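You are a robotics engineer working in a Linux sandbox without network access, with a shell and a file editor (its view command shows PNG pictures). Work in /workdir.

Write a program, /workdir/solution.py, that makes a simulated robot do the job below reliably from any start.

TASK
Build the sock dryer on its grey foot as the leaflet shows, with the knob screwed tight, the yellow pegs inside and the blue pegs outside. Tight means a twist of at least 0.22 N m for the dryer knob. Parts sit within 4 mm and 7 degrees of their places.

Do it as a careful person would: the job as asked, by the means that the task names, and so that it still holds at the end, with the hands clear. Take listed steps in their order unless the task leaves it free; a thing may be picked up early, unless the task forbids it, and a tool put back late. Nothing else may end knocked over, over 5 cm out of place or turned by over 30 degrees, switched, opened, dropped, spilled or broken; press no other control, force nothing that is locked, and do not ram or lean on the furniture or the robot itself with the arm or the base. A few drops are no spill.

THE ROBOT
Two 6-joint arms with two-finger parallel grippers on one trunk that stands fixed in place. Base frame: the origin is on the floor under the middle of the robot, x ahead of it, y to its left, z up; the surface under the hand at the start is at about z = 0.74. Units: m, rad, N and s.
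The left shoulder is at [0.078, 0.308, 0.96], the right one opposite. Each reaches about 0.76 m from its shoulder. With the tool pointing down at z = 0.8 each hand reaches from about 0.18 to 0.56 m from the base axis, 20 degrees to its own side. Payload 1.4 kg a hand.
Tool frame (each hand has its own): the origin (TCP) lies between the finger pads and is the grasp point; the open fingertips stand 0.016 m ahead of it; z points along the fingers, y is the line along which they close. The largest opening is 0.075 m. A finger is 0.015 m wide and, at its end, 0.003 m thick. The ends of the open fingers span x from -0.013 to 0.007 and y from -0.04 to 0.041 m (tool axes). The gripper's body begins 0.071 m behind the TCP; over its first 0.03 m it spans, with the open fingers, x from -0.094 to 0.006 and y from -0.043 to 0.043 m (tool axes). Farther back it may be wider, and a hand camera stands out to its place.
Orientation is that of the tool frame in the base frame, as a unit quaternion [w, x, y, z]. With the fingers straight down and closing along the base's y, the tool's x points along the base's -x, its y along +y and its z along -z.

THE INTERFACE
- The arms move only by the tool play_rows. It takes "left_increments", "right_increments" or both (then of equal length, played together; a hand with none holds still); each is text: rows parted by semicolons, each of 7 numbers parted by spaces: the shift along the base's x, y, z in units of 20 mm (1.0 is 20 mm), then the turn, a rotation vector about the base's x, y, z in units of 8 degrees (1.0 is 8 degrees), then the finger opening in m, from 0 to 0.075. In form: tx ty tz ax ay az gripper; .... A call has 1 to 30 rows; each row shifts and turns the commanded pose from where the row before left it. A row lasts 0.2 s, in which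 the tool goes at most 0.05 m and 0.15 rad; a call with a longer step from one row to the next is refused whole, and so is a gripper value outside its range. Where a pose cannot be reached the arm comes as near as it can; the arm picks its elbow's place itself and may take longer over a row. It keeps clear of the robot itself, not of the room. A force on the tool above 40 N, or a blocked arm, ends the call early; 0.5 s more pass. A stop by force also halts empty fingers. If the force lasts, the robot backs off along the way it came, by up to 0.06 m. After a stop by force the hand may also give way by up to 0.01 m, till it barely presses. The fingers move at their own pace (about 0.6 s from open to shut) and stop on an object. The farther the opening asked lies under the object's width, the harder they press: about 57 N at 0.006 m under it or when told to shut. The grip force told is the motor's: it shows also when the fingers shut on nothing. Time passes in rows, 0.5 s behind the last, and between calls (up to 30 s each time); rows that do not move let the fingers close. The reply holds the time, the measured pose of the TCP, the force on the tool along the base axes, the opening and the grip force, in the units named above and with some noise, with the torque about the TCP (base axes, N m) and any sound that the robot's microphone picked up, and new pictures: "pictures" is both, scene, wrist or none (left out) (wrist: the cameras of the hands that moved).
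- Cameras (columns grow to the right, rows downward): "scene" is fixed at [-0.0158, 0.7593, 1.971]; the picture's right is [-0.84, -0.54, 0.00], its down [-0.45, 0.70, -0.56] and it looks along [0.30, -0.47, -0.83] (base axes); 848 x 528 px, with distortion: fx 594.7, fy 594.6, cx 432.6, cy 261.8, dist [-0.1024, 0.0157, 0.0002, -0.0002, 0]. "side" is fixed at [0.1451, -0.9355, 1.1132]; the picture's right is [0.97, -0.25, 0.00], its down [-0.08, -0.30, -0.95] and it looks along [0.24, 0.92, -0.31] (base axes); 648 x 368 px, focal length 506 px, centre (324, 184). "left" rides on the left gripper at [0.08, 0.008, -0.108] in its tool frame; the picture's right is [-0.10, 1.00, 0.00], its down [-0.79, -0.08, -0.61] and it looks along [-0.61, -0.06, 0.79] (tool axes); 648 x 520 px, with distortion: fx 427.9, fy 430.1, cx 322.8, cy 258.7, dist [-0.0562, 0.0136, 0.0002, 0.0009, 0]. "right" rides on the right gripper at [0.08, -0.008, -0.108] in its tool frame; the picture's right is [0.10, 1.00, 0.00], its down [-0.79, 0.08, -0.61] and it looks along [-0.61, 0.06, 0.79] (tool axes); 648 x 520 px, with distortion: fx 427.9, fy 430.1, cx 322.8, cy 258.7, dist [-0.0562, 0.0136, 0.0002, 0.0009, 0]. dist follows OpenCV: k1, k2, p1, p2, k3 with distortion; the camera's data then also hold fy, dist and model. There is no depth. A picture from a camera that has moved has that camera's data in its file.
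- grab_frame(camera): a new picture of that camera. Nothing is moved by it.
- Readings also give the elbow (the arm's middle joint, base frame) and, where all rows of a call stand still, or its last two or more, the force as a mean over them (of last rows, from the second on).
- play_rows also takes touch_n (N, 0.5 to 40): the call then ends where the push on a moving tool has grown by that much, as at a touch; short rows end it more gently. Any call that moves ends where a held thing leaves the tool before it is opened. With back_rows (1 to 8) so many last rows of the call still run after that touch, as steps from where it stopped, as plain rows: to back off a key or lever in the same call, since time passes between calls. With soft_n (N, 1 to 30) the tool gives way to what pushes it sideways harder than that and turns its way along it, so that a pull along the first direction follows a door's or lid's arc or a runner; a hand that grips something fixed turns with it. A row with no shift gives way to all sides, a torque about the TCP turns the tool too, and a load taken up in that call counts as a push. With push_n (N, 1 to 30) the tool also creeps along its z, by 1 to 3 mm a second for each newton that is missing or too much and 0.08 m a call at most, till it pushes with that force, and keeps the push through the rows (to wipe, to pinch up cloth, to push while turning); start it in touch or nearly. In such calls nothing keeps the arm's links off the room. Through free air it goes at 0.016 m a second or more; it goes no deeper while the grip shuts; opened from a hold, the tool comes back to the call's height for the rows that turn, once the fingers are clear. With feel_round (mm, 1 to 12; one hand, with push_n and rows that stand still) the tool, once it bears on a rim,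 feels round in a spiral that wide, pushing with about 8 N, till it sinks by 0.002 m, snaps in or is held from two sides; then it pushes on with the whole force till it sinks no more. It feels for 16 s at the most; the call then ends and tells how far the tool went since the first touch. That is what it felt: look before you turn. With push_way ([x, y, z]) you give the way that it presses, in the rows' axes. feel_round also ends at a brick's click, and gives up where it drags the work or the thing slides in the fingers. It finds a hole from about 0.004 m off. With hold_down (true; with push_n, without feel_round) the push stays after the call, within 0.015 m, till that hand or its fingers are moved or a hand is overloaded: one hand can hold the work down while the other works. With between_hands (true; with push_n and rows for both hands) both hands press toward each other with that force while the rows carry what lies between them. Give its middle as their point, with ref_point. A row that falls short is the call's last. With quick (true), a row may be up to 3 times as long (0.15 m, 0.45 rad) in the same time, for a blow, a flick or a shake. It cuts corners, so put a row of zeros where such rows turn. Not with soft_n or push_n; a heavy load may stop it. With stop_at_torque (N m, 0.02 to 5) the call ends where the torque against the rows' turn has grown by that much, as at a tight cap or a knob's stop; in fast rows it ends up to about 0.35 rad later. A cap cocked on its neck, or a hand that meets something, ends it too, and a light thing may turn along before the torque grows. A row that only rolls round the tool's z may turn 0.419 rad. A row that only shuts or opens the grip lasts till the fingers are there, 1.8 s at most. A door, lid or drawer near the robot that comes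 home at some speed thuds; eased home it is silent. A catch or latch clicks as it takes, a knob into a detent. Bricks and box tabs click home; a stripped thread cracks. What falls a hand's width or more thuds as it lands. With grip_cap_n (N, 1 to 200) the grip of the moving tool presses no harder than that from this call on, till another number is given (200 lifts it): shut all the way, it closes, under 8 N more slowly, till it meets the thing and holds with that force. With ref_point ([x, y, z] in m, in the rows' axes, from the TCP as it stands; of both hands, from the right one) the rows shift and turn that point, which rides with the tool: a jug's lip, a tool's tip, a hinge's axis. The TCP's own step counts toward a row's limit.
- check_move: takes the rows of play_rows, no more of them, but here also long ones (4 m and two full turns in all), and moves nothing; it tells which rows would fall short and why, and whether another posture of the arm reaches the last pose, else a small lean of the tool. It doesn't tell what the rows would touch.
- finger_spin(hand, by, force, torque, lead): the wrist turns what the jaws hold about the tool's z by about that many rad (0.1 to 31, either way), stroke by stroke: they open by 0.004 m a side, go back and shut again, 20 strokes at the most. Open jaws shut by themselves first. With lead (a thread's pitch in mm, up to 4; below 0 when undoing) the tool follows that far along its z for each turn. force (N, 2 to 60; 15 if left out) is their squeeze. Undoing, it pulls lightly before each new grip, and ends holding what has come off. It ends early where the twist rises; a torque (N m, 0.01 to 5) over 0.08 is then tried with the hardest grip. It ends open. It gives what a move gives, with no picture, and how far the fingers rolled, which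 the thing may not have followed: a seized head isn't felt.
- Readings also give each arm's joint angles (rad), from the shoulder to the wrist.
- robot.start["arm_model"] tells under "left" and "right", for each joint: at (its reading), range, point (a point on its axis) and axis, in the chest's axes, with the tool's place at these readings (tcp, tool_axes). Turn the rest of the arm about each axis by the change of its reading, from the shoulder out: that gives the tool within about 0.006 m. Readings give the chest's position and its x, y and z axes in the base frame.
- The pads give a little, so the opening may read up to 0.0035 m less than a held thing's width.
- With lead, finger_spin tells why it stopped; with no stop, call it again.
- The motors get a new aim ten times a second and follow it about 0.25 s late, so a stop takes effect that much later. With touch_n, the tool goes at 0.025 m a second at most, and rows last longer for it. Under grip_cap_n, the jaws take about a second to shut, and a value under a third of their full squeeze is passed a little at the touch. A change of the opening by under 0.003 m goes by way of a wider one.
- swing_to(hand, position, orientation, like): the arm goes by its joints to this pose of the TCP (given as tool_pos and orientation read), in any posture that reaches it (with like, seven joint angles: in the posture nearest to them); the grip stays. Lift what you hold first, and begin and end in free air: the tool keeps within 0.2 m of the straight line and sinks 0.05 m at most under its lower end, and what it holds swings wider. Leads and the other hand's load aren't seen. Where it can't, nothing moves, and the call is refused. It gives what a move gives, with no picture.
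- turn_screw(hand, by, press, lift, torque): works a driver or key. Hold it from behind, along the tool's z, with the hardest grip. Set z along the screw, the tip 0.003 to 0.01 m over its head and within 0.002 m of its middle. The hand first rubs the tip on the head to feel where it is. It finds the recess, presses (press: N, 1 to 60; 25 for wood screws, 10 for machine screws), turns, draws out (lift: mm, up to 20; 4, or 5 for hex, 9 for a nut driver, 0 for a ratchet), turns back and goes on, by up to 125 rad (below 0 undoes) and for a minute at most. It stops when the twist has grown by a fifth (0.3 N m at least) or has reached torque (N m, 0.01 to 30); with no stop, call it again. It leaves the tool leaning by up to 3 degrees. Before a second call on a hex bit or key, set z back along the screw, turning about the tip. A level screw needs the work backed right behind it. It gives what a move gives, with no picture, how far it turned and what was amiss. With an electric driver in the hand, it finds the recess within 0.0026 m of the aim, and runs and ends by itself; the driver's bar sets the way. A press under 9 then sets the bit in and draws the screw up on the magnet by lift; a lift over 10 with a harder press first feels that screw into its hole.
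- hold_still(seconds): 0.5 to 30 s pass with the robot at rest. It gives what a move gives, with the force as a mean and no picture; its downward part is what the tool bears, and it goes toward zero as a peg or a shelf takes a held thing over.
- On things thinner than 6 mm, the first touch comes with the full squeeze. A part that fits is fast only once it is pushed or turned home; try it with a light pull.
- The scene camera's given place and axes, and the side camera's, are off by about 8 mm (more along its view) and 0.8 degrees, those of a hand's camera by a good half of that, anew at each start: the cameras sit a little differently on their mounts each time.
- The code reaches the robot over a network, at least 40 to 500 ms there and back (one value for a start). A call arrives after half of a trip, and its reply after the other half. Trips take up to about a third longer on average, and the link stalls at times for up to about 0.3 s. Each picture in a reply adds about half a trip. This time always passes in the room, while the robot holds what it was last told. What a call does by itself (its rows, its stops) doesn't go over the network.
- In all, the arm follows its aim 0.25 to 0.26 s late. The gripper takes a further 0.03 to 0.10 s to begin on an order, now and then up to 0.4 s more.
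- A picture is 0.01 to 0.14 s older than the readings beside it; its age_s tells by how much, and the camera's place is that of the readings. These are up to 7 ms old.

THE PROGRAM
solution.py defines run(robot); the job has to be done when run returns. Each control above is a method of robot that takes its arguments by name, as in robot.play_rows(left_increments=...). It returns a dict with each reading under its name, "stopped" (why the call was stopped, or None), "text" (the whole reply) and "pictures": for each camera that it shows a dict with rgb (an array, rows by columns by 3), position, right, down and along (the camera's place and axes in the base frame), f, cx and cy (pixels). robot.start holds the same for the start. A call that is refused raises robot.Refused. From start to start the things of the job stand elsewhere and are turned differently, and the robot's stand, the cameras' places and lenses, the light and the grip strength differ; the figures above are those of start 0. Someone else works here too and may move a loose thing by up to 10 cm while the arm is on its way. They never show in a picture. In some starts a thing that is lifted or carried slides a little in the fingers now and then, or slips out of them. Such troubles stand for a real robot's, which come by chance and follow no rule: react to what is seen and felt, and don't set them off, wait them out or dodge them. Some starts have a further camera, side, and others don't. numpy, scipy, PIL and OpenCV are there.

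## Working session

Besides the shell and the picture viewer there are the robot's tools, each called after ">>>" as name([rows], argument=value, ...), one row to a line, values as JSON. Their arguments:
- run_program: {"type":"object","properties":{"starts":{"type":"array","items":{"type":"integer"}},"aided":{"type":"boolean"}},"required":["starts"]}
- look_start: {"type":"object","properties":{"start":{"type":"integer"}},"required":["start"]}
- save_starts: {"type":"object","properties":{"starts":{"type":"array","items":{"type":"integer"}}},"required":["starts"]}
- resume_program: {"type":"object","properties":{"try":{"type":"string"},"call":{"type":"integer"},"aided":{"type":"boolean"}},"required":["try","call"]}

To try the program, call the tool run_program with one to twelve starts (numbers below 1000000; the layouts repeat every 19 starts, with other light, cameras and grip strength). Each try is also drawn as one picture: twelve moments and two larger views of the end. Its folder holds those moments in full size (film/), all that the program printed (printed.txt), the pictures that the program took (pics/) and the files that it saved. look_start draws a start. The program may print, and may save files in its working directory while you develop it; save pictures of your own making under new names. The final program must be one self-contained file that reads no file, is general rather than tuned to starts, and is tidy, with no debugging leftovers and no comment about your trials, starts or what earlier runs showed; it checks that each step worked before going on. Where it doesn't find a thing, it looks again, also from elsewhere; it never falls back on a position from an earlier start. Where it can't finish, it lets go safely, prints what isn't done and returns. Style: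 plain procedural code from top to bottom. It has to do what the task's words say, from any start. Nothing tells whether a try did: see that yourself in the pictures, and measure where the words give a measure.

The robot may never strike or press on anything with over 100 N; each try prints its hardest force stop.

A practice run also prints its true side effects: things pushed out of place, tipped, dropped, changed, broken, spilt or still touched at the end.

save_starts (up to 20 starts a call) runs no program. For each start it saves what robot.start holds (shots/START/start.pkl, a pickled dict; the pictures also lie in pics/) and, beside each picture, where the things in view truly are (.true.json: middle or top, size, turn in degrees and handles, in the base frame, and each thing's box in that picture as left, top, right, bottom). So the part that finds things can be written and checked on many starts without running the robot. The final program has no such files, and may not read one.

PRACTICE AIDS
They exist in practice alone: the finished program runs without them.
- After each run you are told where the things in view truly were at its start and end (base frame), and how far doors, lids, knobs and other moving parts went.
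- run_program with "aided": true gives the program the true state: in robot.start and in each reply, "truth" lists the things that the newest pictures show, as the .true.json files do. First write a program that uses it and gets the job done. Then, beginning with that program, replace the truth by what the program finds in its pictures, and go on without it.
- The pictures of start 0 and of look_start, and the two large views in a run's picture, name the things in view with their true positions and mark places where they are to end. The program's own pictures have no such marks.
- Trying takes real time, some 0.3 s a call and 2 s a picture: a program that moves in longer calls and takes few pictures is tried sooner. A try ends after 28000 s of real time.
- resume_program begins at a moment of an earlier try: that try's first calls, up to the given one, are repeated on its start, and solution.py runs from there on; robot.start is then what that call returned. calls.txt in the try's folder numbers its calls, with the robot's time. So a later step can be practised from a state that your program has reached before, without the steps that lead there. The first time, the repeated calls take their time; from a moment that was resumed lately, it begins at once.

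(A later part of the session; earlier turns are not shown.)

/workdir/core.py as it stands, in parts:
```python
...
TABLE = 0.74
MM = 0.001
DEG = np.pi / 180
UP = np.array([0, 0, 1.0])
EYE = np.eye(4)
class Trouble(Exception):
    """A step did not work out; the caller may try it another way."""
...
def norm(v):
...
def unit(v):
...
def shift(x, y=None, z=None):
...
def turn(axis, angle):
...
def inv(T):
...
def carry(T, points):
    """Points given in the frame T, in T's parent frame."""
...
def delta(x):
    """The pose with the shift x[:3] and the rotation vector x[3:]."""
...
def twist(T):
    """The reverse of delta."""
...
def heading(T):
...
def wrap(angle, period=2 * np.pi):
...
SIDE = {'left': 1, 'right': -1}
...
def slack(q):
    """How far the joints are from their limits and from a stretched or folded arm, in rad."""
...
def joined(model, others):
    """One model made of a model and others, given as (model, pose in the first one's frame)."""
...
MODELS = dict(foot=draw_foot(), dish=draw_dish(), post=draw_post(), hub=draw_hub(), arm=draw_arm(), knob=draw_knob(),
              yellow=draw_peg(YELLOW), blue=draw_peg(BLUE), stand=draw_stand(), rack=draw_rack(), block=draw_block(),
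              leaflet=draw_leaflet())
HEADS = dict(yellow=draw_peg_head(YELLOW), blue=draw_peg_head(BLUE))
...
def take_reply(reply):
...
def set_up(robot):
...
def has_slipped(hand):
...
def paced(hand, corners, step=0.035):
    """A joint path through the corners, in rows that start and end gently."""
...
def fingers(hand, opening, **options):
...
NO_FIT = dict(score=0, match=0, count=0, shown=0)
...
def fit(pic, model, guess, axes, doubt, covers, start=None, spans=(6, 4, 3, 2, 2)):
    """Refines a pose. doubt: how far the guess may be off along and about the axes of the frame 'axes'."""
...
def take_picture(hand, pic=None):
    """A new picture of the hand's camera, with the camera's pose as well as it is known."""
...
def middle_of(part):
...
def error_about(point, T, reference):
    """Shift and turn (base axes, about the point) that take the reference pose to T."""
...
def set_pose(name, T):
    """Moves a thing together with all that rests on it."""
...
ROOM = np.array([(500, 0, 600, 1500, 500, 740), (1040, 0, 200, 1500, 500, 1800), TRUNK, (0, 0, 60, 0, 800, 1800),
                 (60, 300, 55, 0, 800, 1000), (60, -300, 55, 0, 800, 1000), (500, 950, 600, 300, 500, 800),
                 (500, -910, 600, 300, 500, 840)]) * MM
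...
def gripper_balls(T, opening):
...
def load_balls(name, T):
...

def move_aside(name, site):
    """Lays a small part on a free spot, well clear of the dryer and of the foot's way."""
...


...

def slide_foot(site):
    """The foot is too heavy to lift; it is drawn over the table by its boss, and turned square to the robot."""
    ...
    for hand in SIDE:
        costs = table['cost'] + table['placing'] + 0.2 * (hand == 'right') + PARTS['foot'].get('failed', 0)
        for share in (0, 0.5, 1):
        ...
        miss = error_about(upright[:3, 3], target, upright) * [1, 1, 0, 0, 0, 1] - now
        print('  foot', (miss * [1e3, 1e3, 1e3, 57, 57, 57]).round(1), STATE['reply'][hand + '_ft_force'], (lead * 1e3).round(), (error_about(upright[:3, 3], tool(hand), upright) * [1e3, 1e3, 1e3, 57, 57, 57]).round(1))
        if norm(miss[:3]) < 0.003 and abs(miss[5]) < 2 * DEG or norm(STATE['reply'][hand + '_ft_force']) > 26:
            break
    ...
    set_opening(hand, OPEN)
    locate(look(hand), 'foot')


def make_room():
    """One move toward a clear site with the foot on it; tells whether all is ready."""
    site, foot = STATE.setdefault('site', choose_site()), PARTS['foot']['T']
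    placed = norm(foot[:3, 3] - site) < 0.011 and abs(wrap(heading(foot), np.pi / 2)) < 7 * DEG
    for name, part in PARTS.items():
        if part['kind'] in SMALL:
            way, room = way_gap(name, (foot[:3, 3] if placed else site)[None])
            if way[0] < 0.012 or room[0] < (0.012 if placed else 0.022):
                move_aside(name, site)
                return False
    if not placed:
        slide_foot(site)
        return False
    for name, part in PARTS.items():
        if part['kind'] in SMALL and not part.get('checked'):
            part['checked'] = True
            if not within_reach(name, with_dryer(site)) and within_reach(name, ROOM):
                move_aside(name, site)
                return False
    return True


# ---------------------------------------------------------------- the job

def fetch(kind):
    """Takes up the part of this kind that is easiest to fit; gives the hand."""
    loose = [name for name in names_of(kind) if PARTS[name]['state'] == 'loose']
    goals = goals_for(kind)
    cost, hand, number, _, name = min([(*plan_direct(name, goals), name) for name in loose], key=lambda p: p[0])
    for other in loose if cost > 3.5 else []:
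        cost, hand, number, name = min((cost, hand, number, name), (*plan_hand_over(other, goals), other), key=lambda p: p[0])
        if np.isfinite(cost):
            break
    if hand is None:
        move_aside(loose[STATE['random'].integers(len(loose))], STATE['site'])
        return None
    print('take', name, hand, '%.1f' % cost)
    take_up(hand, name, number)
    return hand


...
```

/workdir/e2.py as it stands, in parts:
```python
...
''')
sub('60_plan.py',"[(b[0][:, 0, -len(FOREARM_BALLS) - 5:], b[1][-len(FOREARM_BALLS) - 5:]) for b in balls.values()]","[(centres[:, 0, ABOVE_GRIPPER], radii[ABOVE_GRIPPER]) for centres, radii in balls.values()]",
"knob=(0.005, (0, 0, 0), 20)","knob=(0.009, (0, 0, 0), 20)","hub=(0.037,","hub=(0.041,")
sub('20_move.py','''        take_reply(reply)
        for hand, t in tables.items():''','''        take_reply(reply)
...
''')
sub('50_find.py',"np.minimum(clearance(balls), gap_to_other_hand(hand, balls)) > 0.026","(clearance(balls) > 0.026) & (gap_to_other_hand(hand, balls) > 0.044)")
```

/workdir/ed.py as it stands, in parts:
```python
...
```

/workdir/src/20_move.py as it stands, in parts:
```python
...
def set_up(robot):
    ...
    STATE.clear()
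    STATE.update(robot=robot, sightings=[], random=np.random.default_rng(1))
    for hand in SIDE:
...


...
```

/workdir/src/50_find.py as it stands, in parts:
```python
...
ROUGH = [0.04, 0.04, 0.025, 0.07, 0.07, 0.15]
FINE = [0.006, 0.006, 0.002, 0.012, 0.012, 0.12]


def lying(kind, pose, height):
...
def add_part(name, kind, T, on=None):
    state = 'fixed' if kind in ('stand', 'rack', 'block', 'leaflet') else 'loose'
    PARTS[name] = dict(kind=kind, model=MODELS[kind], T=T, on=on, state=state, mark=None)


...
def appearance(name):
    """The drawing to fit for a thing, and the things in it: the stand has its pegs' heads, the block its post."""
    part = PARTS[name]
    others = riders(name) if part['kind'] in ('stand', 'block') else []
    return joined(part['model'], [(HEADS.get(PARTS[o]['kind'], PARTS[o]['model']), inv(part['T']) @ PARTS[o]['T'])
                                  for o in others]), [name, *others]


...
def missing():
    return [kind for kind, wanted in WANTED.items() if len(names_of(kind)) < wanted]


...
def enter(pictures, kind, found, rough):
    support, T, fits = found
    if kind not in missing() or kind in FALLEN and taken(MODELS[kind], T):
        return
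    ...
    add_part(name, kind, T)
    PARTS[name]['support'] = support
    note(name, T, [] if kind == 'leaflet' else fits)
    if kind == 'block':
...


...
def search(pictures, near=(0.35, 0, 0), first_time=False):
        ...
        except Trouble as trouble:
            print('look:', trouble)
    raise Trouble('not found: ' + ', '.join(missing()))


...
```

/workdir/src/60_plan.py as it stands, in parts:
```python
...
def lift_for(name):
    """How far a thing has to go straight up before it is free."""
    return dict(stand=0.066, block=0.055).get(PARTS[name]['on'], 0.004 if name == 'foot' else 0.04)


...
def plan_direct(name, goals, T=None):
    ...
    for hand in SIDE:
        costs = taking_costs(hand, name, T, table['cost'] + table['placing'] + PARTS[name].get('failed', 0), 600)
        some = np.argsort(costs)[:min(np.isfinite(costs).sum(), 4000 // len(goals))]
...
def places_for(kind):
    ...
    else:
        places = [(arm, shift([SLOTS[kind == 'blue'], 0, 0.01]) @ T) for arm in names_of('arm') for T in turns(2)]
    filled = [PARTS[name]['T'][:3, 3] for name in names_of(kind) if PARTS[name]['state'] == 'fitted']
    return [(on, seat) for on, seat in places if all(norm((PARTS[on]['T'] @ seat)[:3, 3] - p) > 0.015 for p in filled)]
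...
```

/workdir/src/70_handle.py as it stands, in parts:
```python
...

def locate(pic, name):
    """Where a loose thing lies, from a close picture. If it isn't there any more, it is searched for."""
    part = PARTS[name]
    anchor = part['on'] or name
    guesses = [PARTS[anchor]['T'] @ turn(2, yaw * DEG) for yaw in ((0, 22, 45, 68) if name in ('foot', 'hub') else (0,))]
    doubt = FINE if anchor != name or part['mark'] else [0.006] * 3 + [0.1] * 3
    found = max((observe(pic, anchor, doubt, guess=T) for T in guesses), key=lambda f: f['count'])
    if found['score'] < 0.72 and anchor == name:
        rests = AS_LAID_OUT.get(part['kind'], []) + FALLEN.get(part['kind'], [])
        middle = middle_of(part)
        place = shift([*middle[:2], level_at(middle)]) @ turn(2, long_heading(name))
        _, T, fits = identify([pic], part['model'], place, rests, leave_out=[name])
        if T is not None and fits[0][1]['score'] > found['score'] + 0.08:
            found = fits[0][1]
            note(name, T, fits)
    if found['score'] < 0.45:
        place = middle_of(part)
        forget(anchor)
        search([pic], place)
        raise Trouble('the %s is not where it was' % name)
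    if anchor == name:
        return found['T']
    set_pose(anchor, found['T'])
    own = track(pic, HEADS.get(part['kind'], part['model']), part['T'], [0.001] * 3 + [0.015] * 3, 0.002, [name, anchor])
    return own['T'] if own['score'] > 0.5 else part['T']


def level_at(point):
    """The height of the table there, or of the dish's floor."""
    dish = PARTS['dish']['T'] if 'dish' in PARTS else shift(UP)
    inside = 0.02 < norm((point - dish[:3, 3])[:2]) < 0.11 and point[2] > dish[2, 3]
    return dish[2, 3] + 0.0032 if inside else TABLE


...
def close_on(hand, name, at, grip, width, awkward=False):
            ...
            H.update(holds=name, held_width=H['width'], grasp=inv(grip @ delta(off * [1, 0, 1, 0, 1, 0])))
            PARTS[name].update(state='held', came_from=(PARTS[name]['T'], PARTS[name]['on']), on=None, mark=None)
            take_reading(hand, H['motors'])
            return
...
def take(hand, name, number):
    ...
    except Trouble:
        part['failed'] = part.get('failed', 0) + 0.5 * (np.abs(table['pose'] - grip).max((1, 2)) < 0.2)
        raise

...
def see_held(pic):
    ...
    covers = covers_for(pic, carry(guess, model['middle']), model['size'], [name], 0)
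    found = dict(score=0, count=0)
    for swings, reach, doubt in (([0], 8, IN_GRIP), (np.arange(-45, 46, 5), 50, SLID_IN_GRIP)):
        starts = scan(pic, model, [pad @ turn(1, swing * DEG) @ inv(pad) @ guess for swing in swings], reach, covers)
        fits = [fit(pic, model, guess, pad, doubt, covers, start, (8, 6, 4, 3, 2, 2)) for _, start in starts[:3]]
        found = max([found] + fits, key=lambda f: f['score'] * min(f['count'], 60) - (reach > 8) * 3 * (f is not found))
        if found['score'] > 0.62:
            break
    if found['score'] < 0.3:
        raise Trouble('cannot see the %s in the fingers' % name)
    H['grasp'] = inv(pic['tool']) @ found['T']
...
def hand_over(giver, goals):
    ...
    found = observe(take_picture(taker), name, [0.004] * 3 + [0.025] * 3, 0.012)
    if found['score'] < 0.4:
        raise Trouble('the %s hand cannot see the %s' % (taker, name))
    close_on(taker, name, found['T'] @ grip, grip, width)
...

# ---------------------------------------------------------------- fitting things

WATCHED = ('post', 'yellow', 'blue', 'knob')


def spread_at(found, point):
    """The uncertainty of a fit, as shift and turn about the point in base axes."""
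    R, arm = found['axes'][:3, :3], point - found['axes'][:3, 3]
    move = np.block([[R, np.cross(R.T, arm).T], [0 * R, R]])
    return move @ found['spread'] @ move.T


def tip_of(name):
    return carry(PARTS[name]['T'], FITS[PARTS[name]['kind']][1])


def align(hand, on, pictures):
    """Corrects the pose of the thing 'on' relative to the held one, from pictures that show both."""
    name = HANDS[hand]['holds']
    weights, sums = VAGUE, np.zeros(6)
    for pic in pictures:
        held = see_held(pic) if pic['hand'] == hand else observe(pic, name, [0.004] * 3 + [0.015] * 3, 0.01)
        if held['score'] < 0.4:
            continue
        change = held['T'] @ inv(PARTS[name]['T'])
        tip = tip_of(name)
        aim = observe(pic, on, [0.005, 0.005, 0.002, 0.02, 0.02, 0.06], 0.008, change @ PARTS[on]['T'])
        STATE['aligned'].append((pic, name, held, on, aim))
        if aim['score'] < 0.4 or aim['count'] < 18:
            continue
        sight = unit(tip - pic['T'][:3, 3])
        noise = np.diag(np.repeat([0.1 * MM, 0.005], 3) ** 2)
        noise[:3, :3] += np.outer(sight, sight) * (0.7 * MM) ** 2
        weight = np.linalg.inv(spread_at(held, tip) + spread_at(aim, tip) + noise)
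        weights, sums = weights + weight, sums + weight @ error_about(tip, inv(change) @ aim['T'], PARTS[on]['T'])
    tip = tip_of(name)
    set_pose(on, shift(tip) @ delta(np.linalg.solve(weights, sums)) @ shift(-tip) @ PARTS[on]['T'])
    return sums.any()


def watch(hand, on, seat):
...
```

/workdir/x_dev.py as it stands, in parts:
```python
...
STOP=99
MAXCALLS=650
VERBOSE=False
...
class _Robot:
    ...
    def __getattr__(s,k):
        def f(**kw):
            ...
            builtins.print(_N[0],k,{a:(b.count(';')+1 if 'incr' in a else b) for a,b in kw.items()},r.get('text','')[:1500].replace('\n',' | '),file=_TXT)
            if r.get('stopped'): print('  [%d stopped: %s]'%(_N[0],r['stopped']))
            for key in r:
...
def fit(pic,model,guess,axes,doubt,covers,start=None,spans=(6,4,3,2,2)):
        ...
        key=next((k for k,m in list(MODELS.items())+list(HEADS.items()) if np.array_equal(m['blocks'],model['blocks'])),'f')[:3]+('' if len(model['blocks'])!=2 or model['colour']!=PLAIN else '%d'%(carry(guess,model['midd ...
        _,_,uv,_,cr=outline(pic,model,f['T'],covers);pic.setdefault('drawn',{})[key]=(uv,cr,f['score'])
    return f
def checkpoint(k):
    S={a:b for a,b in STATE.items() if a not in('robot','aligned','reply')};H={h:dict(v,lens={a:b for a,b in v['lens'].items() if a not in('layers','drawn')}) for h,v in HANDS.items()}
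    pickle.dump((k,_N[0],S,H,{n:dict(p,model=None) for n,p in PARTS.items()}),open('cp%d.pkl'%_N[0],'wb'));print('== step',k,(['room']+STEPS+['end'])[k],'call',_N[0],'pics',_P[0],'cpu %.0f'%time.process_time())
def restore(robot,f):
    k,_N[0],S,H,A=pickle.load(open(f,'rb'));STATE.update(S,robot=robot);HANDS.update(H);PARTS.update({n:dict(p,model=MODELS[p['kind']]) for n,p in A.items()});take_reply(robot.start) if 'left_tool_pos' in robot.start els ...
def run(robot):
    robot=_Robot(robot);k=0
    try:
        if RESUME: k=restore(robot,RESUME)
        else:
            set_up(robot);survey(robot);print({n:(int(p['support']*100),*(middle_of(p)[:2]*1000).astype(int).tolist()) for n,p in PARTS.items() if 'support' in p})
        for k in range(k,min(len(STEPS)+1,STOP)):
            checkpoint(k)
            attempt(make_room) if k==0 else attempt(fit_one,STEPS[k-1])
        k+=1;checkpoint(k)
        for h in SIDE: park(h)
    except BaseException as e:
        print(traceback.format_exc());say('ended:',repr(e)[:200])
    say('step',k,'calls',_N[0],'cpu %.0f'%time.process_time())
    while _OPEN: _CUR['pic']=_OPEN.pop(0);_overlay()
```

```bash
cd /workdir && cat > e3.py <<'EOF'
from ed import *
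# ---- finding
sub('50_find.py',
"    return [kind for kind, wanted in WANTED.items() if len(names_of(kind)) < wanted]",
"    return [kind for kind, wanted in WANTED.items() if len(names_of(kind)) < wanted and kind not in STATE['absent']]\n\n\ndef fitted(kind):\n    return [name for name in names_of(kind) if PARTS[name]['state'] == 'fitted']",
"    state = 'fixed' if kind in ('stand', 'rack', 'block', 'leaflet') else 'loose'\n    PARTS[name] = dict(kind=kind, model=MODELS[kind], T=T, on=on, state=state, mark=None)",
"    PARTS[name] = dict(kind=kind, model=MODELS[kind], T=T, on=on, state='fixed' if kind in FIXTURES else 'loose', mark=None,\n                       failed=0, misses=0, homes=[])",
"FINE = [0.006, 0.006, 0.002, 0.012, 0.012, 0.12]\n","FINE = [0.006, 0.006, 0.002, 0.012, 0.012, 0.12]\nFIXTURES = ('stand', 'rack', 'block', 'leaflet')\n",
"    PARTS[name]['support'] = support\n","",
"    support, T, fits = found\n    if kind not in","    _, T, fits = found\n    if kind not in",
"    raise Trouble('not found: ' + ', '.join(missing()))\n","    print('not found so far:', ', '.join(missing()))\n    STATE['absent'] += [kind for kind in missing() if kind in ('rack', 'leaflet')]\n",
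"            print('look:', trouble)\n","            print('looking elsewhere:', trouble)\n")
sub('20_move.py',"STATE.update(robot=robot, sightings=[],","STATE.update(robot=robot, sightings=[], absent=[],")
sub('60_plan.py',"PARTS[name].get('failed', 0)","PARTS[name]['failed']",
"for name in names_of(kind) if PARTS[name]['state'] == 'fitted']","for name in fitted(kind)]",
"for arm in names_of('arm') for T","for arm in fitted('arm') for T",
"    return dict(stand=0.066, block=0.055).get(PARTS[name]['on'], 0.004 if name == 'foot' else 0.04)",
"    on = PARTS[name]['on']\n    return 0.004 if name == 'foot' else 0.04 if on is None else 0.055 if name in ('post', 'hub') else 0.066")
# ---- taking
between('70_handle.py','def locate','def level_at','''def locate(pic, name):
    """Where a loose thing lies, from a close picture. If it isn't there any more, it is searched for."""
    part = PARTS[name]
    if part['on'] in FIXTURES:
        found = observe(pic, part['on'])
        if found['match'] > 0.45:
            set_pose(part['on'], found['T'])
        own = track(pic, HEADS.get(part['kind'], part['model']), part['T'], [0.001] * 3 + [0.015] * 3, 0.002, [name, part['on']])
        return own['T'] if own['match'] > 0.5 else part['T']
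    guesses = [part['T'] @ turn(2, yaw * DEG) for yaw in ((0, 22, 45, 68) if name in ('foot', 'hub') else (0,))]
    doubt = FINE if part['mark'] else [0.006] * 3 + [0.1] * 3
    found = max((observe(pic, name, doubt, guess=T) for T in guesses), key=lambda f: f['count'])
    if found['score'] < 0.72 and not part['on']:
        rests = AS_LAID_OUT.get(part['kind'], []) + FALLEN.get(part['kind'], [])
        middle = middle_of(part)
        place = shift([*middle[:2], level_at(middle)]) @ turn(2, long_heading(name))
        _, T, fits = identify([pic], part['model'], place, rests, leave_out=[name])
        if T is not None and fits[0][1]['score'] > found['score'] + 0.08:
            found = fits[0][1]
            note(name, T, fits)
    if found['score'] < 0.45 and found['match'] < 0.7:
        lose(name)
        search([pic], STATE['lost_at'])
        raise Trouble('the %s is not where it was' % name)
    return found['T']


def lose(name):
    STATE['lost_at'] = middle_of(PARTS[name])
    forget(name)


''')
sub('70_handle.py',"""            PARTS[name].update(state='held', came_from=(PARTS[name]['T'], PARTS[name]['on']), on=None, mark=None)
""","""            part = PARTS[name]
            if part['state'] == 'loose':
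                part['homes'] = [(part['on'], part['T'], 'loose')]
            part.update(state='held', on=None, mark=None)
""",
"""        part['failed'] = part.get('failed', 0) + 0.5 * (np.abs(table['pose'] - grip).max((1, 2)) < 0.2)
""","""        part['failed'] = part['failed'] + 0.5 * (np.abs(table['pose'] - grip).max((1, 2)) < 0.2)
""",
"    found = dict(score=0, count=0)\n","    found = NO_FIT\n",
"key=lambda f: f['score'] * min(f['count'], 60) - (reach > 8) * 3 * (f is not found))\n        if found['score'] > 0.62:",
"key=lambda f: (f['score'] + f['match']) * min(f['count'], 60) - 6 * (reach > 8 and f is not found))\n        if found['match'] > 0.72:",
"    if found['score'] < 0.3:\n        raise Trouble('cannot see","    if found['match'] < 0.4:\n        raise Trouble('cannot see",
"    if found['score'] < 0.4:\n        raise Trouble('the %s hand cannot","    if found['match'] < 0.5:\n        raise Trouble('the %s hand cannot")
between('70_handle.py','# ---------------------------------------------------------------- fitting things',None,'''# ---------------------------------------------------------------- fitting things

FIRST_DOUBT = np.diag(np.array([0.005, 0.005, 0.003, 0.015, 0.015, 0.06]) ** 2)
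DRIFT = np.diag(np.repeat([0.0005, 0.003], 3) ** 2)


def spread_at(found, spread, point):
    """The uncertainty of a fit, as shift and turn about the point in base axes."""
    R, arm = found['axes'][:3, :3], point - found['axes'][:3, 3]
    move = np.block([[R, np.cross(R.T, arm).T], [0 * R, R]])
    return move @ spread @ move.T


def tip_of(name):
    return carry(PARTS[name]['T'], FITS[PARTS[name]['kind']][1])


def align(hand, on, pic):
    """Corrects the pose of the thing 'on' relative to the held one; tells whether the picture shows both."""
    name = HANDS[hand]['holds']
    held = see_held(pic) if pic['hand'] == hand else observe(pic, name, [0.004] * 3 + [0.015] * 3, 0.01)
    if held['match'] < 0.5:
        return False
    change, tip = held['T'] @ inv(PARTS[name]['T']), tip_of(name)
    aim = observe(pic, on, [0.005, 0.005, 0.002, 0.02, 0.02, 0.06], 0.009, change @ PARTS[on]['T'])
    print('    align', pic['hand'][0], '%d %d n%d' % (held['match'] * 100, aim['match'] * 100, aim['count']), end=' ')  # DEBUG
    if aim['match'] < 0.55 or aim['count'] < 18:
        return False
    sight = unit(tip - pic['T'][:3, 3])
    noise = np.diag(np.repeat([0.15 * MM, 0.006], 3) ** 2)
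    noise[:3, :3] += np.outer(sight, sight) * (1.5 * MM) ** 2
    noise += spread_at(held, held['spread'], tip) + spread_at(aim, np.linalg.inv(aim['information']), tip)
    doubt = STATE['doubt'] + DRIFT
    gain = doubt @ np.linalg.inv(doubt + noise)
    step = gain @ error_about(tip, inv(change) @ aim['unbiased'], PARTS[on]['T'])
    print((step * [1e3, 1e3, 1e3, 57, 57, 57]).round(1))  # DEBUG
    set_pose(on, shift(tip) @ delta(step) @ shift(-tip) @ PARTS[on]['T'])
    STATE.update(doubt=doubt - gain @ doubt, last_sight=unit(sight * [1, 1, 0]))
    return True


def watch(hand, on, mouth):
    """A picture of the place where the held thing goes in, by the other hand and from a new side."""
    name = HANDS[hand]['holds']
    points = np.vstack([carry(PARTS[n]['T'], PARTS[n]['model']['edges'][:, :3]) for n in (name, on)])
    points = points[np.argsort(norm(points - mouth))[:160:2]]
    return picture_of(points, 0.16, 0.28, [name, on],
                      liking=lambda sight: -np.abs(sight @ STATE['last_sight']) - 1.5 * np.abs(sight[:, 2] + 0.6))


def press(hand, goals, force=0.0, step=0.003):
    """Aims the soft arm through poses that may lie inside what it meets, and bears down on its load with that force."""
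    path = np.vstack([straight(hand, b, a, step)[1:] for a, b in zip([tool(hand), *goals], goals)])
    if slack(path).min() < -0.02:
        raise Trouble('out of reach')
    path = path + lead_for(hand, -UP * force, tip_of(HANDS[hand]['holds']))
    return follow({hand: [*path, path[-1]]}, free=False)


def choose_place(hand):
    """The free place that the hand can best reach with its present grip, or None."""
    H = HANDS[hand]
    kind, grip = PARTS[H['holds']]['kind'], inv(H['grasp'])
    table = grips(kind)
    if not np.isfinite(table['placing'][np.abs(table['pose'] - grip)[:, :3].dot([1, 1, 1, 20]).sum(1).argmin()]):
        return None
    costs = placing_costs(hand, H['holds'], grip[None], np.array([H['held_width']]), np.zeros(1), goals_for(kind), least=-0.001)[0]
    return places_for(kind)[costs.argmin()] if np.isfinite(costs.min()) else None


def over_place(hand, on, seat, height, x=0.0, y=0.0, tilt=0.0):
    """The tool's pose when the held thing is this far from its place, and tilted about its tip."""
    H = HANDS[hand]
    tip = np.array(FITS[PARTS[H['holds']]['kind']][1])
    return PARTS[on]['T'] @ seat @ shift(tip + [x, y, height]) @ turn(0, tilt) @ shift(-tip) @ inv(H['grasp'])


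def off_place(name, on, seat):
    """How far a thing's tip is from its place, in the place's axes."""
    return carry(inv(PARTS[on]['T'] @ seat), tip_of(name)) - FITS[PARTS[name]['kind']][1]


def line_up(hand, on, seat, thorough):
    """Looks at the held thing and its place; the other hand looks too if the holder can't see both, or if asked."""
    depth, tip, _ = FITS[PARTS[HANDS[hand]['holds']]['kind']]
    seen = align(hand, on, take_picture(hand))
    for _ in range(2):
        if thorough or not seen:
            thorough = False
            seen = align(hand, on, watch(hand, on, carry(PARTS[on]['T'] @ seat, UP * depth + tip))) or seen
    return seen


def peck(hand, on, seat, attempt):
    """Lowers the held thing onto its place. Later attempts aim a little aside; a blunt peg goes in edge first."""
    H = HANDS[hand]
    kind = PARTS[H['holds']]['kind']
    depth, tip, _ = FITS[kind]
    x, y = 0.0004 * max(attempt - 1, 0) * turn(2, 2.4 * attempt)[:2, 0]
    steps = [(depth + 0.003, x, y, 0), (max(depth - 0.011, 0), x, y, 0)]
    if kind in HEADS and attempt:
        s = (-1) ** attempt
        steps = [(depth + 0.003, 0, s * 0.004, s * 0.16), (depth - 0.005, 0, s * 0.004, s * 0.16), (depth - 0.005, 0, -s * 0.008, s * 0.16),
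                 (depth - 0.008, 0, -s * 0.004, 0), (depth - 0.012, 0, 0, 0)]
    poses = [over_place(hand, on, seat, *step) for step in steps]
    settle(hand, poses[0], 0.55 * MM + 0.003 * norm(carry(H['grasp'], tip)), carry(H['grasp'], tip), 5)
    before = off_place(H['holds'], on, seat)  # DEBUG
    press(hand, poses[1:])
    print('  peck', H['holds'], hand[0], attempt, (before / MM).round(1), (off_place(H['holds'], on, seat) / MM).round(1))  # DEBUG
    return off_place(H['holds'], on, seat)[2] < depth - 0.005


def push_home(hand, on, seat):
    """Pushes a thing that has entered its place straight down, harder each time it sticks."""
    name = HANDS[hand]['holds']
    force, stride = 0, 0.06
    for _ in range(12):
        before = off_place(name, on, seat)[2]
        press(hand, [over_place(hand, on, seat, max(before - stride, -0.004))], force, 0.004)
        height = off_place(name, on, seat)[2]
        print('  push', force, (off_place(name, on, seat) / MM).round(1), STATE['reply'][hand + '_ft_force'])  # DEBUG
        stuck = before - height < 0.0015
        if force and (height < 0.001 or stuck and height < 0.0025) or stuck and force >= 12:
            break
        force, stride = force + 3 * (stuck or not force), 0.007
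    relax(hand)


def put_in(hand, on, seat):
    """Brings the held thing over its place, lines it up by sight and lowers it till it is home."""
    name = HANDS[hand]['holds']
    depth, tip, _ = FITS[PARTS[name]['kind']]
    mouth = carry(seat, UP * depth + tip)
    set_pose(on, shift(carry(PARTS[on]['T'], mouth)) @ turn(2, heading(PARTS[on]['T'])) @ shift(-mouth))
    PARTS[name]['homes'][1:] = [(on, PARTS[on]['T'] @ seat, 'fitted')]
    STATE.update(doubt=FIRST_DOUBT, last_sight=np.zeros(3))
    travel(hand, over_place(hand, on, seat, depth + HOVER))
    if not line_up(hand, on, seat, False):
        find_dryer()
        raise Trouble('the place of the %s is not where it was' % name)
    for attempt in range(8):
        slide_to(hand, over_place(hand, on, seat, depth + 0.005), 0.006)
        line_up(hand, on, seat, attempt % 3 == 2)
        entered = peck(hand, on, seat, attempt)
        if name == 'knob':
            if catch_thread(hand, on, seat):
                return
        elif entered:
            set_pose(on, shift((PARTS[on]['T'] @ seat)[:3, :3] @ (off_place(name, on, seat) * [0.7, 0.7, 0])) @ PARTS[on]['T'])
            for _ in range(2):
                push_home(hand, on, seat)
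                align(hand, on, take_picture(hand))
                print('  home', (off_place(name, on, seat) / MM).round(1))  # DEBUG
                if off_place(name, on, seat)[2] < 0.0028:
                    return
        slide_to(hand, shift(UP * (depth + 0.004 - off_place(name, on, seat)[2])) @ tool(hand), 0.006, free=False)
    raise Trouble('the %s does not go in' % name)


def seen_offset(pic, name):
    """How far the picture puts a fitted thing's tip from its place, or None if it doesn't show both."""
    part = PARTS[name]
    under = observe(pic, part['on'], [0.004] * 3 + [0.02, 0.02, 0.05])
    if under['match'] < 0.55 or under['count'] < 18:
        return None
    place = under['T'] @ part['seat']
    found = observe(pic, name, [0.0007, 0.0007, 0.006, 0.02, 0.02, 0.04], 0.006, place)
    print('    check', name, '%d %d' % (under['match'] * 100, found['match'] * 100), (error_about(place[:3, 3], found['T'], place) * [1e3, 1e3, 1e3, 57, 57, 57]).round(1))  # DEBUG
    return carry(inv(place), found['T'][:3, 3]) if found['match'] > 0.5 else UP


def find_dryer():
    """Finds the dryer anew by its uppermost parts, first where it was and then round about."""
    root = 'hub' if fitted('hub') else 'post' if fitted('post') else 'foot'
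    names = [root] + [name for name, part in PARTS.items() if part['state'] == 'fitted' and part['on'] == root]
    model = joined(PARTS[root]['model'], [(PARTS[name]['model'], PARTS[name]['seat']) for name in names[1:]])
    before = shift(PARTS[root]['T'][:3, 3]) @ turn(2, heading(PARTS[root]['T']))
    rests = turn(2, np.arange(-42, 45, 6) * DEG)
    for far in (0.3, 0.4):
        pic = picture_of(carry(before, model['edges'][::6, :3]), far - 0.08, far, names)
        for away in [np.zeros(3), *(0.06 * turns(8)[:, :3, 0] if far > 0.35 else [])]:
            support, T, fits = identify([pic], model, shift(away) @ before, rests, away.any(), names)
            if support > 0.5:
                print('  dryer', '%d' % (support * 100), (error_about(before[:3, 3], fits[0][1]['T'], before) * [1e3, 1e3, 1e3, 57, 57, 57]).round(1))  # DEBUG
                if norm((T - before)[:2, 3]) > 0.008 or root == 'foot':
                    note('foot', T @ inv(before) @ PARTS['foot']['T'], [])
                set_pose(root, T)
                for name in names[1:]:
                    set_pose(name, T @ PARTS[name]['seat'])
                return
    raise Trouble('cannot see the dryer')


# ---------------------------------------------------------------- the knob

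TIGHT = 0.45   # as the motors read it: the 0.22 N m that is asked for, the joints' own friction and a reserve


def round_the_stud(hand, axis, grip, angles, height):
    """Joint angles with which the leaning hand goes clockwise round the stud."""
    return joints_for(hand, axis @ shift(UP * height) @ turn(2, -np.asarray(angles)) @ grip)


def catch_thread(hand, on, seat):
    """Gives the knob its first stroke; tells whether it then sits on the stud."""
    H = HANDS[hand]
    follow({hand: round_the_stud(hand, PARTS[on]['T'] @ seat, inv(H['grasp']), np.linspace(0, STROKE, 24)[[*range(1, 24), 23]], 0)}, free=False)
    relax(hand)
    STATE['doubt'] = FIRST_DOUBT
    seen = line_up(hand, on, seat, False)
    off = off_place('knob', on, seat)
    print('  thread', (off / MM).round(1))  # DEBUG
    return seen and norm(off[:2]) < 0.002 and off[2] < 0.011


def twist_on_knob(hand, axis):
    """The twist against turning clockwise that the motors read."""
    reply = STATE['reply']
    return (reply[hand + '_torque'] + np.cross(tool(hand)[:3, 3] - axis[:3, 3], reply[hand + '_ft_force'])) @ axis[:3, 2]


def lean_on_knob(hand, axis, grip):
    """Leads the soft wrist farther and farther round till the twist is reached; gives the twist."""
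    for lead in np.arange(0.06, 0.21, 0.02):
        turned = -heading(inv(axis) @ tool(hand) @ inv(grip))
        follow({hand: round_the_stud(hand, axis, grip, [turned + lead] * 3, -0.002)}, free=False)
        print('  lead %.2f %.1f %.2f' % (lead, turned / DEG, twist_on_knob(hand, axis)), STATE['reply'][hand + '_torque'], STATE['reply'][hand + '_ft_force'])  # DEBUG
        if twist_on_knob(hand, axis) > TIGHT:
            break
    return twist_on_knob(hand, axis)


def tighten():
    """Turns the knob down stroke by stroke till it holds the twist."""
    table, knob = grips('knob'), PARTS['knob']
    some = np.nonzero(np.isfinite(table['placing']))[0]
    costs = {hand: placing_costs(hand, 'knob', table['pose'][some], table['width'][some] + 0.006, (table['cost'] + table['placing'])[some],
                                 [knob['T']])[:, 0] for hand in SIDE}
    hand = min(SIDE, key=lambda h: costs[h].min() + 0.5 * parked(h))
    if not np.isfinite(costs[hand].min()):
        raise Trouble('cannot reach the knob')
    grip, opening = table['pose'][some[costs[hand].argmin()]], table['width'][0] + 0.014
    set_opening(hand, opening)
    travel(hand, knob['T'] @ grip @ shift(-UP * STANDOFF))
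    found = observe(take_picture(hand), 'hub', [0.004] * 3 + [0.015, 0.015, 0.06])
    if found['match'] < 0.5:
        find_dryer()
        raise Trouble('cannot see the hub')
    set_pose('hub', shift(found['T'][:3, 3]) @ turn(2, heading(found['T'])))
    axis = shift(knob['T'][:3, 3]) @ knob['T'][:3, :3].T[2, 2] ** 0 * EYE if False else None
''')
EOF
echo
```

```text
(no output)
```

```bash
cd /workdir && python - <<'EOF'
s=open('e3.py').read()
i=s.index("    axis = shift(knob['T'][:3, 3]) @ knob")
s=s[:i]+'''    axis, twists = knob['T'], [0]
    slide_to(hand, axis @ shift(UP * 0.003) @ grip, free=False)
    for _ in range(30):
        fingers(hand, 0)
        if HANDS[hand]['width'] < 0.033:
            lose('knob')
            raise Trouble('the knob has left the stud')
        path = round_the_stud(hand, axis, grip, np.linspace(0, STROKE, 22)[[*range(1, 22), 21]], -0.003)
        if follow({hand: path}, free=False, stop_at_torque=0.3):
            twists.append(lean_on_knob(hand, axis, grip))
        turned = -heading(inv(axis) @ tool(hand) @ inv(grip))
        print('  stroke %d %.2f' % (turned / DEG, twist_on_knob(hand, axis)), ((inv(axis) @ tool(hand) @ inv(grip))[:3, 3] / MM).round(1), HANDS[hand]['width'])  # DEBUG
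        relax(hand, opening)
        if twists[-1] > TIGHT or sum(twist > 0.75 * TIGHT for twist in twists) >= 3:
            break
        follow({hand: paced(hand, round_the_stud(hand, axis, grip, np.linspace(turned, 0, 12), 0.002))})
    slide_to(hand, tool(hand) @ shift(-UP * STANDOFF))
    off = seen_offset(take_picture(hand), 'knob')
    find_dryer()
    if max(twists) < 0.75 * TIGHT or off is not None and 0.003 < off[2] < 0.02:
        raise Trouble('the knob is not tight yet')
    knob['twist'] = max(twists)
\'\'\')
'''
open('e3.py','w').write(s)
EOF
python e3.py && cat > e4.py <<'EOF'
from ed import *
between('80_job.py','def move_aside','def slide_foot','''def free_spots(name, pose, turning):
    """Poses like this one on free spots of the table, well clear of the dryer and of the foot's way; the best first."""
    part, site, random = PARTS[name], STATE['site'], STATE['random']
    centres, radii = load_balls(name, pose)
    places = random.uniform([0.26, -0.48, 0], [0.55, 0.5, 0], (900, 3)) + UP * (TABLE - (centres[:, 2] - radii).min())
    spots = shift(places) @ turn(2, random.normal(0, turning, len(places))) @ shift(carry(pose, part['model']['middle']) * [-1, -1, 0]) @ pose
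    balls = load_balls(name, spots)
    gap = np.min([clearance(balls, [name], ROOM[1:]), gap_to(balls, DRYER_ROOM, shift(site))] +
                 [gap_to(balls, MODELS['foot'], shift(p)) for p in np.linspace(PARTS['foot']['T'][:3, 3], site, 5)], 0)
    liking = 4 * norm((places - middle_of(part))[:, :2]) + 3 * np.maximum(places[:, 0] - 0.42, 0) + 60 * (0.05 - gap) + 9 * (gap < 0.02)
    return spots[np.argsort(liking)[:min((gap > 0.02).sum(), 50)]]


def move_aside(name):
    """Lays a small part on a free spot."""
    part, table = PARTS[name], grips(PARTS[name]['kind'])
    spots = free_spots(name, part['T'], 1.2)
    best = (np.inf, None, None, None)
    for hand in SIDE:
        costs = taking_costs(hand, name, part['T'], table['cost'] + part['failed'])
        for rank, spot in enumerate(spots):
            if costs.min() + 0.03 * rank < best[0]:
                total = taking_costs(hand, name, spot, costs, 60, with_dryer(STATE['site'])) + 0.03 * rank
                best = min(best, (total.min(), hand, total.argmin(), spot), key=lambda b: b[0])
    _, hand, number, spot = best
    if hand is None:
        raise Trouble('no way to move the ' + name)
    print('aside', name, hand, '%.1f' % _)  # DEBUG
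    take_up(hand, name, number)
    set_down(hand, spot)


def set_down(hand, spot):
    H = HANDS[hand]
    name = H['holds']
    travel(hand, shift(UP * 0.035) @ spot @ inv(H['grasp']))
    slide_to(hand, shift(UP * 0.006) @ spot @ inv(H['grasp']))
    press(hand, [shift(-UP * 0.003) @ spot @ inv(H['grasp'])])
    let_go(hand, 'loose', back=STANDOFF)
    PARTS[name].update(failed=0, misses=0)
    note(name, spot, [])
    note(name, locate(take_picture(hand), name), [])


def put_away(hand):
    """Lays down what a hand holds: in a pose in which it rests, or else as it is held."""
    H = HANDS[hand]
    part = PARTS[H['holds']]
    rests = (AS_LAID_OUT.get(part['kind'], []) + FALLEN.get(part['kind'], []))[::4]
    for poses in (rests, [part['T']]):
        spots = np.array([T for on, T, _ in part['homes'] if on is None] + [T for pose in poses for T in free_spots(H['holds'], pose, 3)] + [EYE])
        at = spots @ inv(H['grasp'])
        costs = stance_costs(hand, np.stack([at, at @ shift(-UP * STANDOFF), shift(UP * 0.04) @ at], 1), np.full(len(at), H['held_width'] + 0.01),
                             4 * norm(spots[:, :3, 3] - part['T'][:3, 3]), [H['holds']])
        if np.isfinite(costs.min()):
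            return set_down(hand, spots[costs.argmin()])
    raise Trouble('no place to lay the %s down' % H['holds'])


''')
sub('80_job.py',"PARTS['foot'].get('failed', 0)","PARTS['foot']['failed']","""        print('  foot', (miss * [1e3, 1e3, 1e3, 57, 57, 57]).round(1), STATE['reply'][hand + '_ft_force'], (lead * 1e3).round(), (error_about(upright[:3, 3], tool(hand), upright) * [1e3, 1e3, 1e3, 57, 57, 57]).round(1))
""","","norm(miss[:3]) < 0.003 and abs(miss[5]) < 2 * DEG","norm(miss[:3]) < 0.0055 and abs(miss[5]) < 3 * DEG",
"    locate(look(hand), 'foot')\n","    set_pose('foot', locate(look(hand), 'foot'))\n")
between('80_job.py','def make_room',None,'''def make_room():
    """One move toward a clear site with the foot on it."""
    if missing():
        search([])
    if 'foot' not in PARTS:
        raise Trouble('cannot find the foot')
    site, foot = STATE.setdefault('site', choose_site()), PARTS['foot']['T']
    placed = norm(foot[:3, 3] - site) < 0.012 and abs(wrap(heading(foot), np.pi / 2)) < 7 * DEG
    small = [name for name, part in PARTS.items() if part['kind'] in SMALL]
    for name in small:
        way, room = way_gap(name, (foot[:3, 3] if placed else site)[None])
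        if way[0] < 0.012 or room[0] < (0.012 if placed else 0.022):
            return move_aside(name)
    if not placed:
        return slide_foot(site)
    for name in small:
        if not PARTS[name].get('reach_checked'):
            PARTS[name]['reach_checked'] = True
            if not within_reach(name, with_dryer(site)) and within_reach(name, ROOM):
                return move_aside(name)
    STATE['room_made'] = True


# ---------------------------------------------------------------- the job

ORDER = ('dish', 'post', 'hub', 'arm', 'knob', 'yellow', 'blue')


def holder():
    return next((hand for hand in SIDE if HANDS[hand]['holds']), None)


def fetch(kind):
    """Takes up the part of this kind that is easiest to fit."""
    loose = [name for name in names_of(kind) if PARTS[name]['state'] == 'loose']
    if not loose:
        search([])
        raise Trouble('no %s at hand' % kind)
    goals = goals_for(kind)
    cost, hand, number, _, name = min([(*plan_direct(name, goals), name) for name in loose], key=lambda p: p[0])
    for other in loose if cost > 3.5 else []:
        cost, hand, number, name = min((cost, hand, number, name), (*plan_hand_over(other, goals), other), key=lambda p: p[0])
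        if np.isfinite(cost):
            break
    if hand is None:
        return move_aside(loose[STATE['random'].integers(len(loose))])
    print('take', name, hand, '%.1f' % cost)  # DEBUG
    take_up(hand, name, number)


def check_seat(pic, name):
    """Makes sure by sight that a part which has been let go sits in its place."""
    part = PARTS[name]
    off = seen_offset(pic, name)
    if off is None or norm(off) > 0.003:
        points = np.vstack([carry(PARTS[n]['T'], PARTS[n]['model']['edges'][::5, :3]) for n in (name, part['on'])])
        far = 0.4 if name in ('dish', 'post', 'hub') else 0.3
        again = seen_offset(picture_of(points, far - 0.1, far, [name, part['on']], liking=lambda sight: -np.abs(sight[:, 2] + 0.65)), name)
        off = again if off is None or again is not None and norm(again) < norm(off) else off
    if off is not None and norm(off) > 0.1:
        lose(name)
        raise Trouble('the %s is not in its place' % name)
    if off is not None and off[2] > (0.012 if name == 'knob' else 0.0035):
        part.update(state='loose', T=part['T'] @ shift(off))
        raise Trouble('the %s is not home' % name)


def fit_one(kind):
    """Fits one more part of this kind, going on from whatever a hand holds."""
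    if holder() and PARTS[HANDS[holder()]['holds']]['kind'] != kind:
        return put_away(holder())
    if not holder():
        return fetch(kind)
    hand = holder()
    place = choose_place(hand)
    if place is None:
        hand = hand_over(hand, goals_for(kind))
        place = choose_place(hand)
    if place is None:
        raise Trouble('cannot reach the place of the ' + kind)
    on, seat = place
    name = HANDS[hand]['holds']
    put_in(hand, on, seat)
    PARTS[name]['seat'] = seat
    let_go(hand, 'fitted', on)
    set_pose(name, PARTS[on]['T'] @ seat)
    check_seat(take_picture(hand), name)


def back_off(hand):
    """Draws a hand out of a tight place: a held thing goes up, empty fingers open a little and go back."""
    H = HANDS[hand]
    if not H['holds'] and H['opening'] == 0 and H['width'] > 0.004:
        relax(hand, H['width'] + 0.01)
    for _ in range(3):
        if clearance(present_balls(hand, H['q'])) < 0.006:
            ways = [shift(UP * 0.025) @ tool(hand)] + [tool(hand) @ shift(-UP * 0.03)] * (not H['holds'])
            slide_to(hand, max(ways, key=lambda T: clearance(gripper_balls(T, H['width']))), 0.008, free=False)


def look_for(name, part):
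    """Looks for a part that has left the fingers, first in the holes that it came from or was going to."""
    for on, T, state in part['homes']:
        if on in PARTS and norm(carry(T, part['model']['middle']) - STATE['lost_at']) < 0.09:
            pic = picture_of(carry(T, part['model']['edges'][::3, :3]), 0.2, 0.32, [on])
            found = track(pic, part['model'], T, [0.004] * 3 + [0.03] * 3, 0.01)
            if found['score'] > 0.55 and found['count'] > 15:
                add_part(name, part['kind'], found['T'], on)
                return
    search([], STATE['lost_at'])


def recover(troubles):
    """After a trouble: the hands back off, what is lost is looked for, and a grip that keeps failing is given up."""
    slipped = [(H['holds'], PARTS[H['holds']]) for hand, H in HANDS.items() if has_slipped(hand)]
    for name, _ in slipped:
        HANDS[holder()]['holds'] = None
        lose(name)
    for hand in SIDE:
        back_off(hand)
    for name, part in slipped:
        look_for(name, part)
    if 'lost_at' in STATE and missing() and not slipped:
        search([], STATE.pop('lost_at'))
    for hand in free_hands() if troubles > 1 else []:
        park(hand)
    if holder() and troubles % 4 == 0:
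        put_away(holder())


def next_step():
    """The first step of the leaflet that is still open: its name, the function that works on it and its arguments."""
    if not STATE.get('room_made'):
        return 'the foot', make_room
    for kind in ORDER:
        if kind == 'yellow' and 'twist' not in PARTS['knob']:
            return 'tightening the knob', tighten
        if len(fitted(kind)) < WANTED[kind]:
            return '%s %d' % (kind, len(fitted(kind)) + 1), fit_one, kind
    return None


def build():
    """Works on the open steps in their order; gives up when one of them keeps failing."""
    rounds, troubles, troubled = {}, {}, False
    while next_step() or troubled:
        name, work, *arguments = next_step() or ('the end', None)
        rounds[name] = rounds.get(name, 0) + 1
        if rounds[name] > 30:
            raise Trouble('gave up on ' + name)
        try:
            if troubled:
                troubles[name] = troubles.get(name, 0) + 1
                recover(troubles[name])
            else:
                work(*arguments)
            troubled = False
        except Trouble as trouble:
            print('trying again:', trouble)
            troubled = True
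''')
EOF
python e4.py && python - <<'EOF'
import re
s=open('/workdir/x_dev.py').read()
i=s.index('def checkpoint');
s=s[:i]+'''def checkpoint(k):
    S={a:b for a,b in STATE.items() if a not in('robot','aligned','reply')};H={h:dict(v,lens={a:b for a,b in v['lens'].items() if a not in('layers','drawn')}) for h,v in HANDS.items()}
    pickle.dump((k,_N[0],S,H,{n:dict(p,model=None) for n,p in PARTS.items()}),open('cp%d.pkl'%_N[0],'wb'));print('== step',k,'call',_N[0],'pics',_P[0],'cpu %.0f'%time.process_time())
def restore(robot,f):
    k,_N[0],S,H,A=pickle.load(open(f,'rb'));STATE.update(S,robot=robot);HANDS.update(H);PARTS.update({n:dict(p,model=MODELS[p['kind']]) for n,p in A.items()});take_reply(robot.start) if 'left_tool_pos' in robot.start else 0;return k
_next=next_step
def next_step():
    s=_next();k=s[0] if s else 'end'
    if k!=_CUR.get('step'): _CUR['step']=k;checkpoint(k)
    if k==STOP: raise SystemExit('stop')
    return s
def run(robot):
    robot=_Robot(robot)
    try:
        if RESUME: restore(robot,RESUME)
        else:
            set_up(robot);survey(robot)
        build()
        for h in SIDE: park(h)
    except BaseException as e:
        print(traceback.format_exc());say('ended:',repr(e)[:200])
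    say('step',_CUR.get('step'),'calls',_N[0],'cpu %.0f'%time.process_time())
    while _OPEN: _CUR['pic']=_OPEN.pop(0);_overlay()
'''
s=s.replace('STOP=99','STOP=None').replace('MAXCALLS=650','MAXCALLS=1100').replace("(uv,cr,f['score'])","(uv,cr,f['match'])")
s=s.replace("            if r.get('stopped'):","            if 'out of reach' in r.get('text',''): print('  [%d %s]'%(_N[0],r['text'].split('out of reach')[1].split('\\n')[0][36:]))\n            if r.get('stopped'):")
open('/workdir/x_dev.py','w').write(s)
EOF
python build.py x_dev.py; cat dry.py t21.py; python -m pyflakes core.py 2>&1 | head
```

```text
2407 lines
"""kinematic dry run: no vision, no contact"""
import sys,time,traceback,pickle,core
from du import *
import du
class Bot:
    Refused=RuntimeError
    def __init__(s): s.T={h:HOME[h].copy() for h in SIDE};s.w={h:OPEN for h in SIDE};s.n=0;s.rows=0;s.pics=0;s.low=9
    def reply(s):
        from scipy.spatial.transform import Rotation as R
        r=dict(stopped=None,text='')
        for h in SIDE:
            q=R.from_matrix(s.T[h][:3,:3]).as_quat();r.update({h+'_tool_pos':s.T[h][:3,3].copy(),h+'_orientation':np.r_[q[3],q[:3]],h+'_gripper_width':s.w[h],h+'_ft_force':np.zeros(3),h+'_torque':np.zeros(3),h+'_finger_force':50})
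        return r
    def play_rows(s,**k):
        s.n+=1
        if s.n>2500: raise SystemExit('calls')
        for h in SIDE:
            if h+'_increments' in k:
                for row in k[h+'_increments'].split(';'):
                    row=np.array(row.split(),float);T=s.T[h];s.rows+=1
                    N=delta(np.r_[0,0,0,row[3:6]*8*DEG])@T;N[:3,3]=T[:3,3]+.02*row[:3];s.T[h]=N
                    s.w[h]=row[6] if row[6]>0 else WIDTH.get(h,0)
                assert np.isfinite(joints(h,s.T[h])).all(),'unreachable aim'
        return s.reply()
WIDTH={}
def start(s):
    du.layout(s);b=Bot();STATE['robot']=b;core.STICTION[:]=1e-9
    st=pickle.load(open(f'shots/{s}/start.pkl','rb'))
    for h in SIDE: HANDS[h].update(sent=HOME[h].copy(),sag=np.zeros(6),lens=st['pictures'][h])
    take_reply(b.reply())
    extra=pickle.load(open('extra.pkl','rb')).get(s,{}) if os.path.exists('extra.pkl') else {}
    for k,T in extra.items(): add_part(k,k,T)
    if 'knob' not in PARTS:
        P=shift(np.random.default_rng(s).uniform([.25,-.1,TABLE],[.55,.4,TABLE+1e-9],(99,3)));add_part('knob','knob',P[0]);PARTS['knob']['T']=P[np.argmax(clearance(load_balls('knob',P),['knob'],ROOM[1:])>.03)]
    for a in names_of('arm'):
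        if 'rack' not in PARTS and PARTS[a]['T'][2,2]>.995: add_part('rack','rack',shift([*middle_of(PARTS[a])[:2],TABLE])@turn(2,heading(PARTS[a]['T'])+np.pi/2))
    return b
def fake_picture(h,pic=None):
    STATE['robot'].pics+=1
    return place_camera(dict(HANDS[h]['lens'],hand=h,q=HANDS[h]['q'],width=HANDS[h]['width'],other_tool=tool(OTHER[h]),other_width=HANDS[OTHER[h]]['width']))
_close=core.close_on
def close(hand,name,at,grip,width,*a): WIDTH[hand]=width-.001;_close(hand,name,at,grip,width,*a)
core.PLAY=0
core.take_picture=fake_picture;core.look=fake_picture;core.close_on=close
def loc(pic,name):
    p=PARTS[name]
    if p['kind']=='arm' and p['T'][2,2]>.995 and middle_of(p)[2]<TABLE+.017: return shift([*middle_of(p)[:2],TABLE])@turn(2,heading(p['T']))@lying('arm',turn(1,11*DEG),6.4)
    return p['T']
core.locate=loc
core.see_held=lambda pic:dict(score=1,T=PARTS[HANDS[pic['hand']]['holds']]['T'])
core.observe=lambda pic,name,*a,**k:dict(score=1,count=99,T=PARTS[name]['T'])
core.align=lambda *a:True
from dry import *
import io,contextlib
np.set_printoptions(precision=1)
for s in map(int,sys.argv[1:]):
    b=start(s);t0=time.process_time();out=io.StringIO();res='ok'
    core.screw=lambda h,on,seat:core.let_go(h,'fitted',on)
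    try:
        with contextlib.redirect_stdout(out):
            k='room';core.attempt(core.make_room)
            for k in core.STEPS: core.attempt(core.fit_one,k)
    except BaseException as e:
        res='FAIL %s %r'%(k,e)
        if not isinstance(e,Trouble): traceback.print_exc()
        pickle.dump((HANDS,PARTS),open('v/fail%d.pkl'%s,'wb'))
    L=[l for l in out.getvalue().splitlines() if not l.startswith('  ')]
    print(s,res,'calls',b.n,'rows',b.rows,'pics',b.pics,'cpu %.0f'%(time.process_time()-t0),STATE.get('site',np.zeros(2))[:2]*1000,'|'.join(l.replace('take ','').replace('trying again','!!').replace(' left ',' L').replace(' right ',' R') for l in L),flush=True)
python3.13: No module named pyflakes
```

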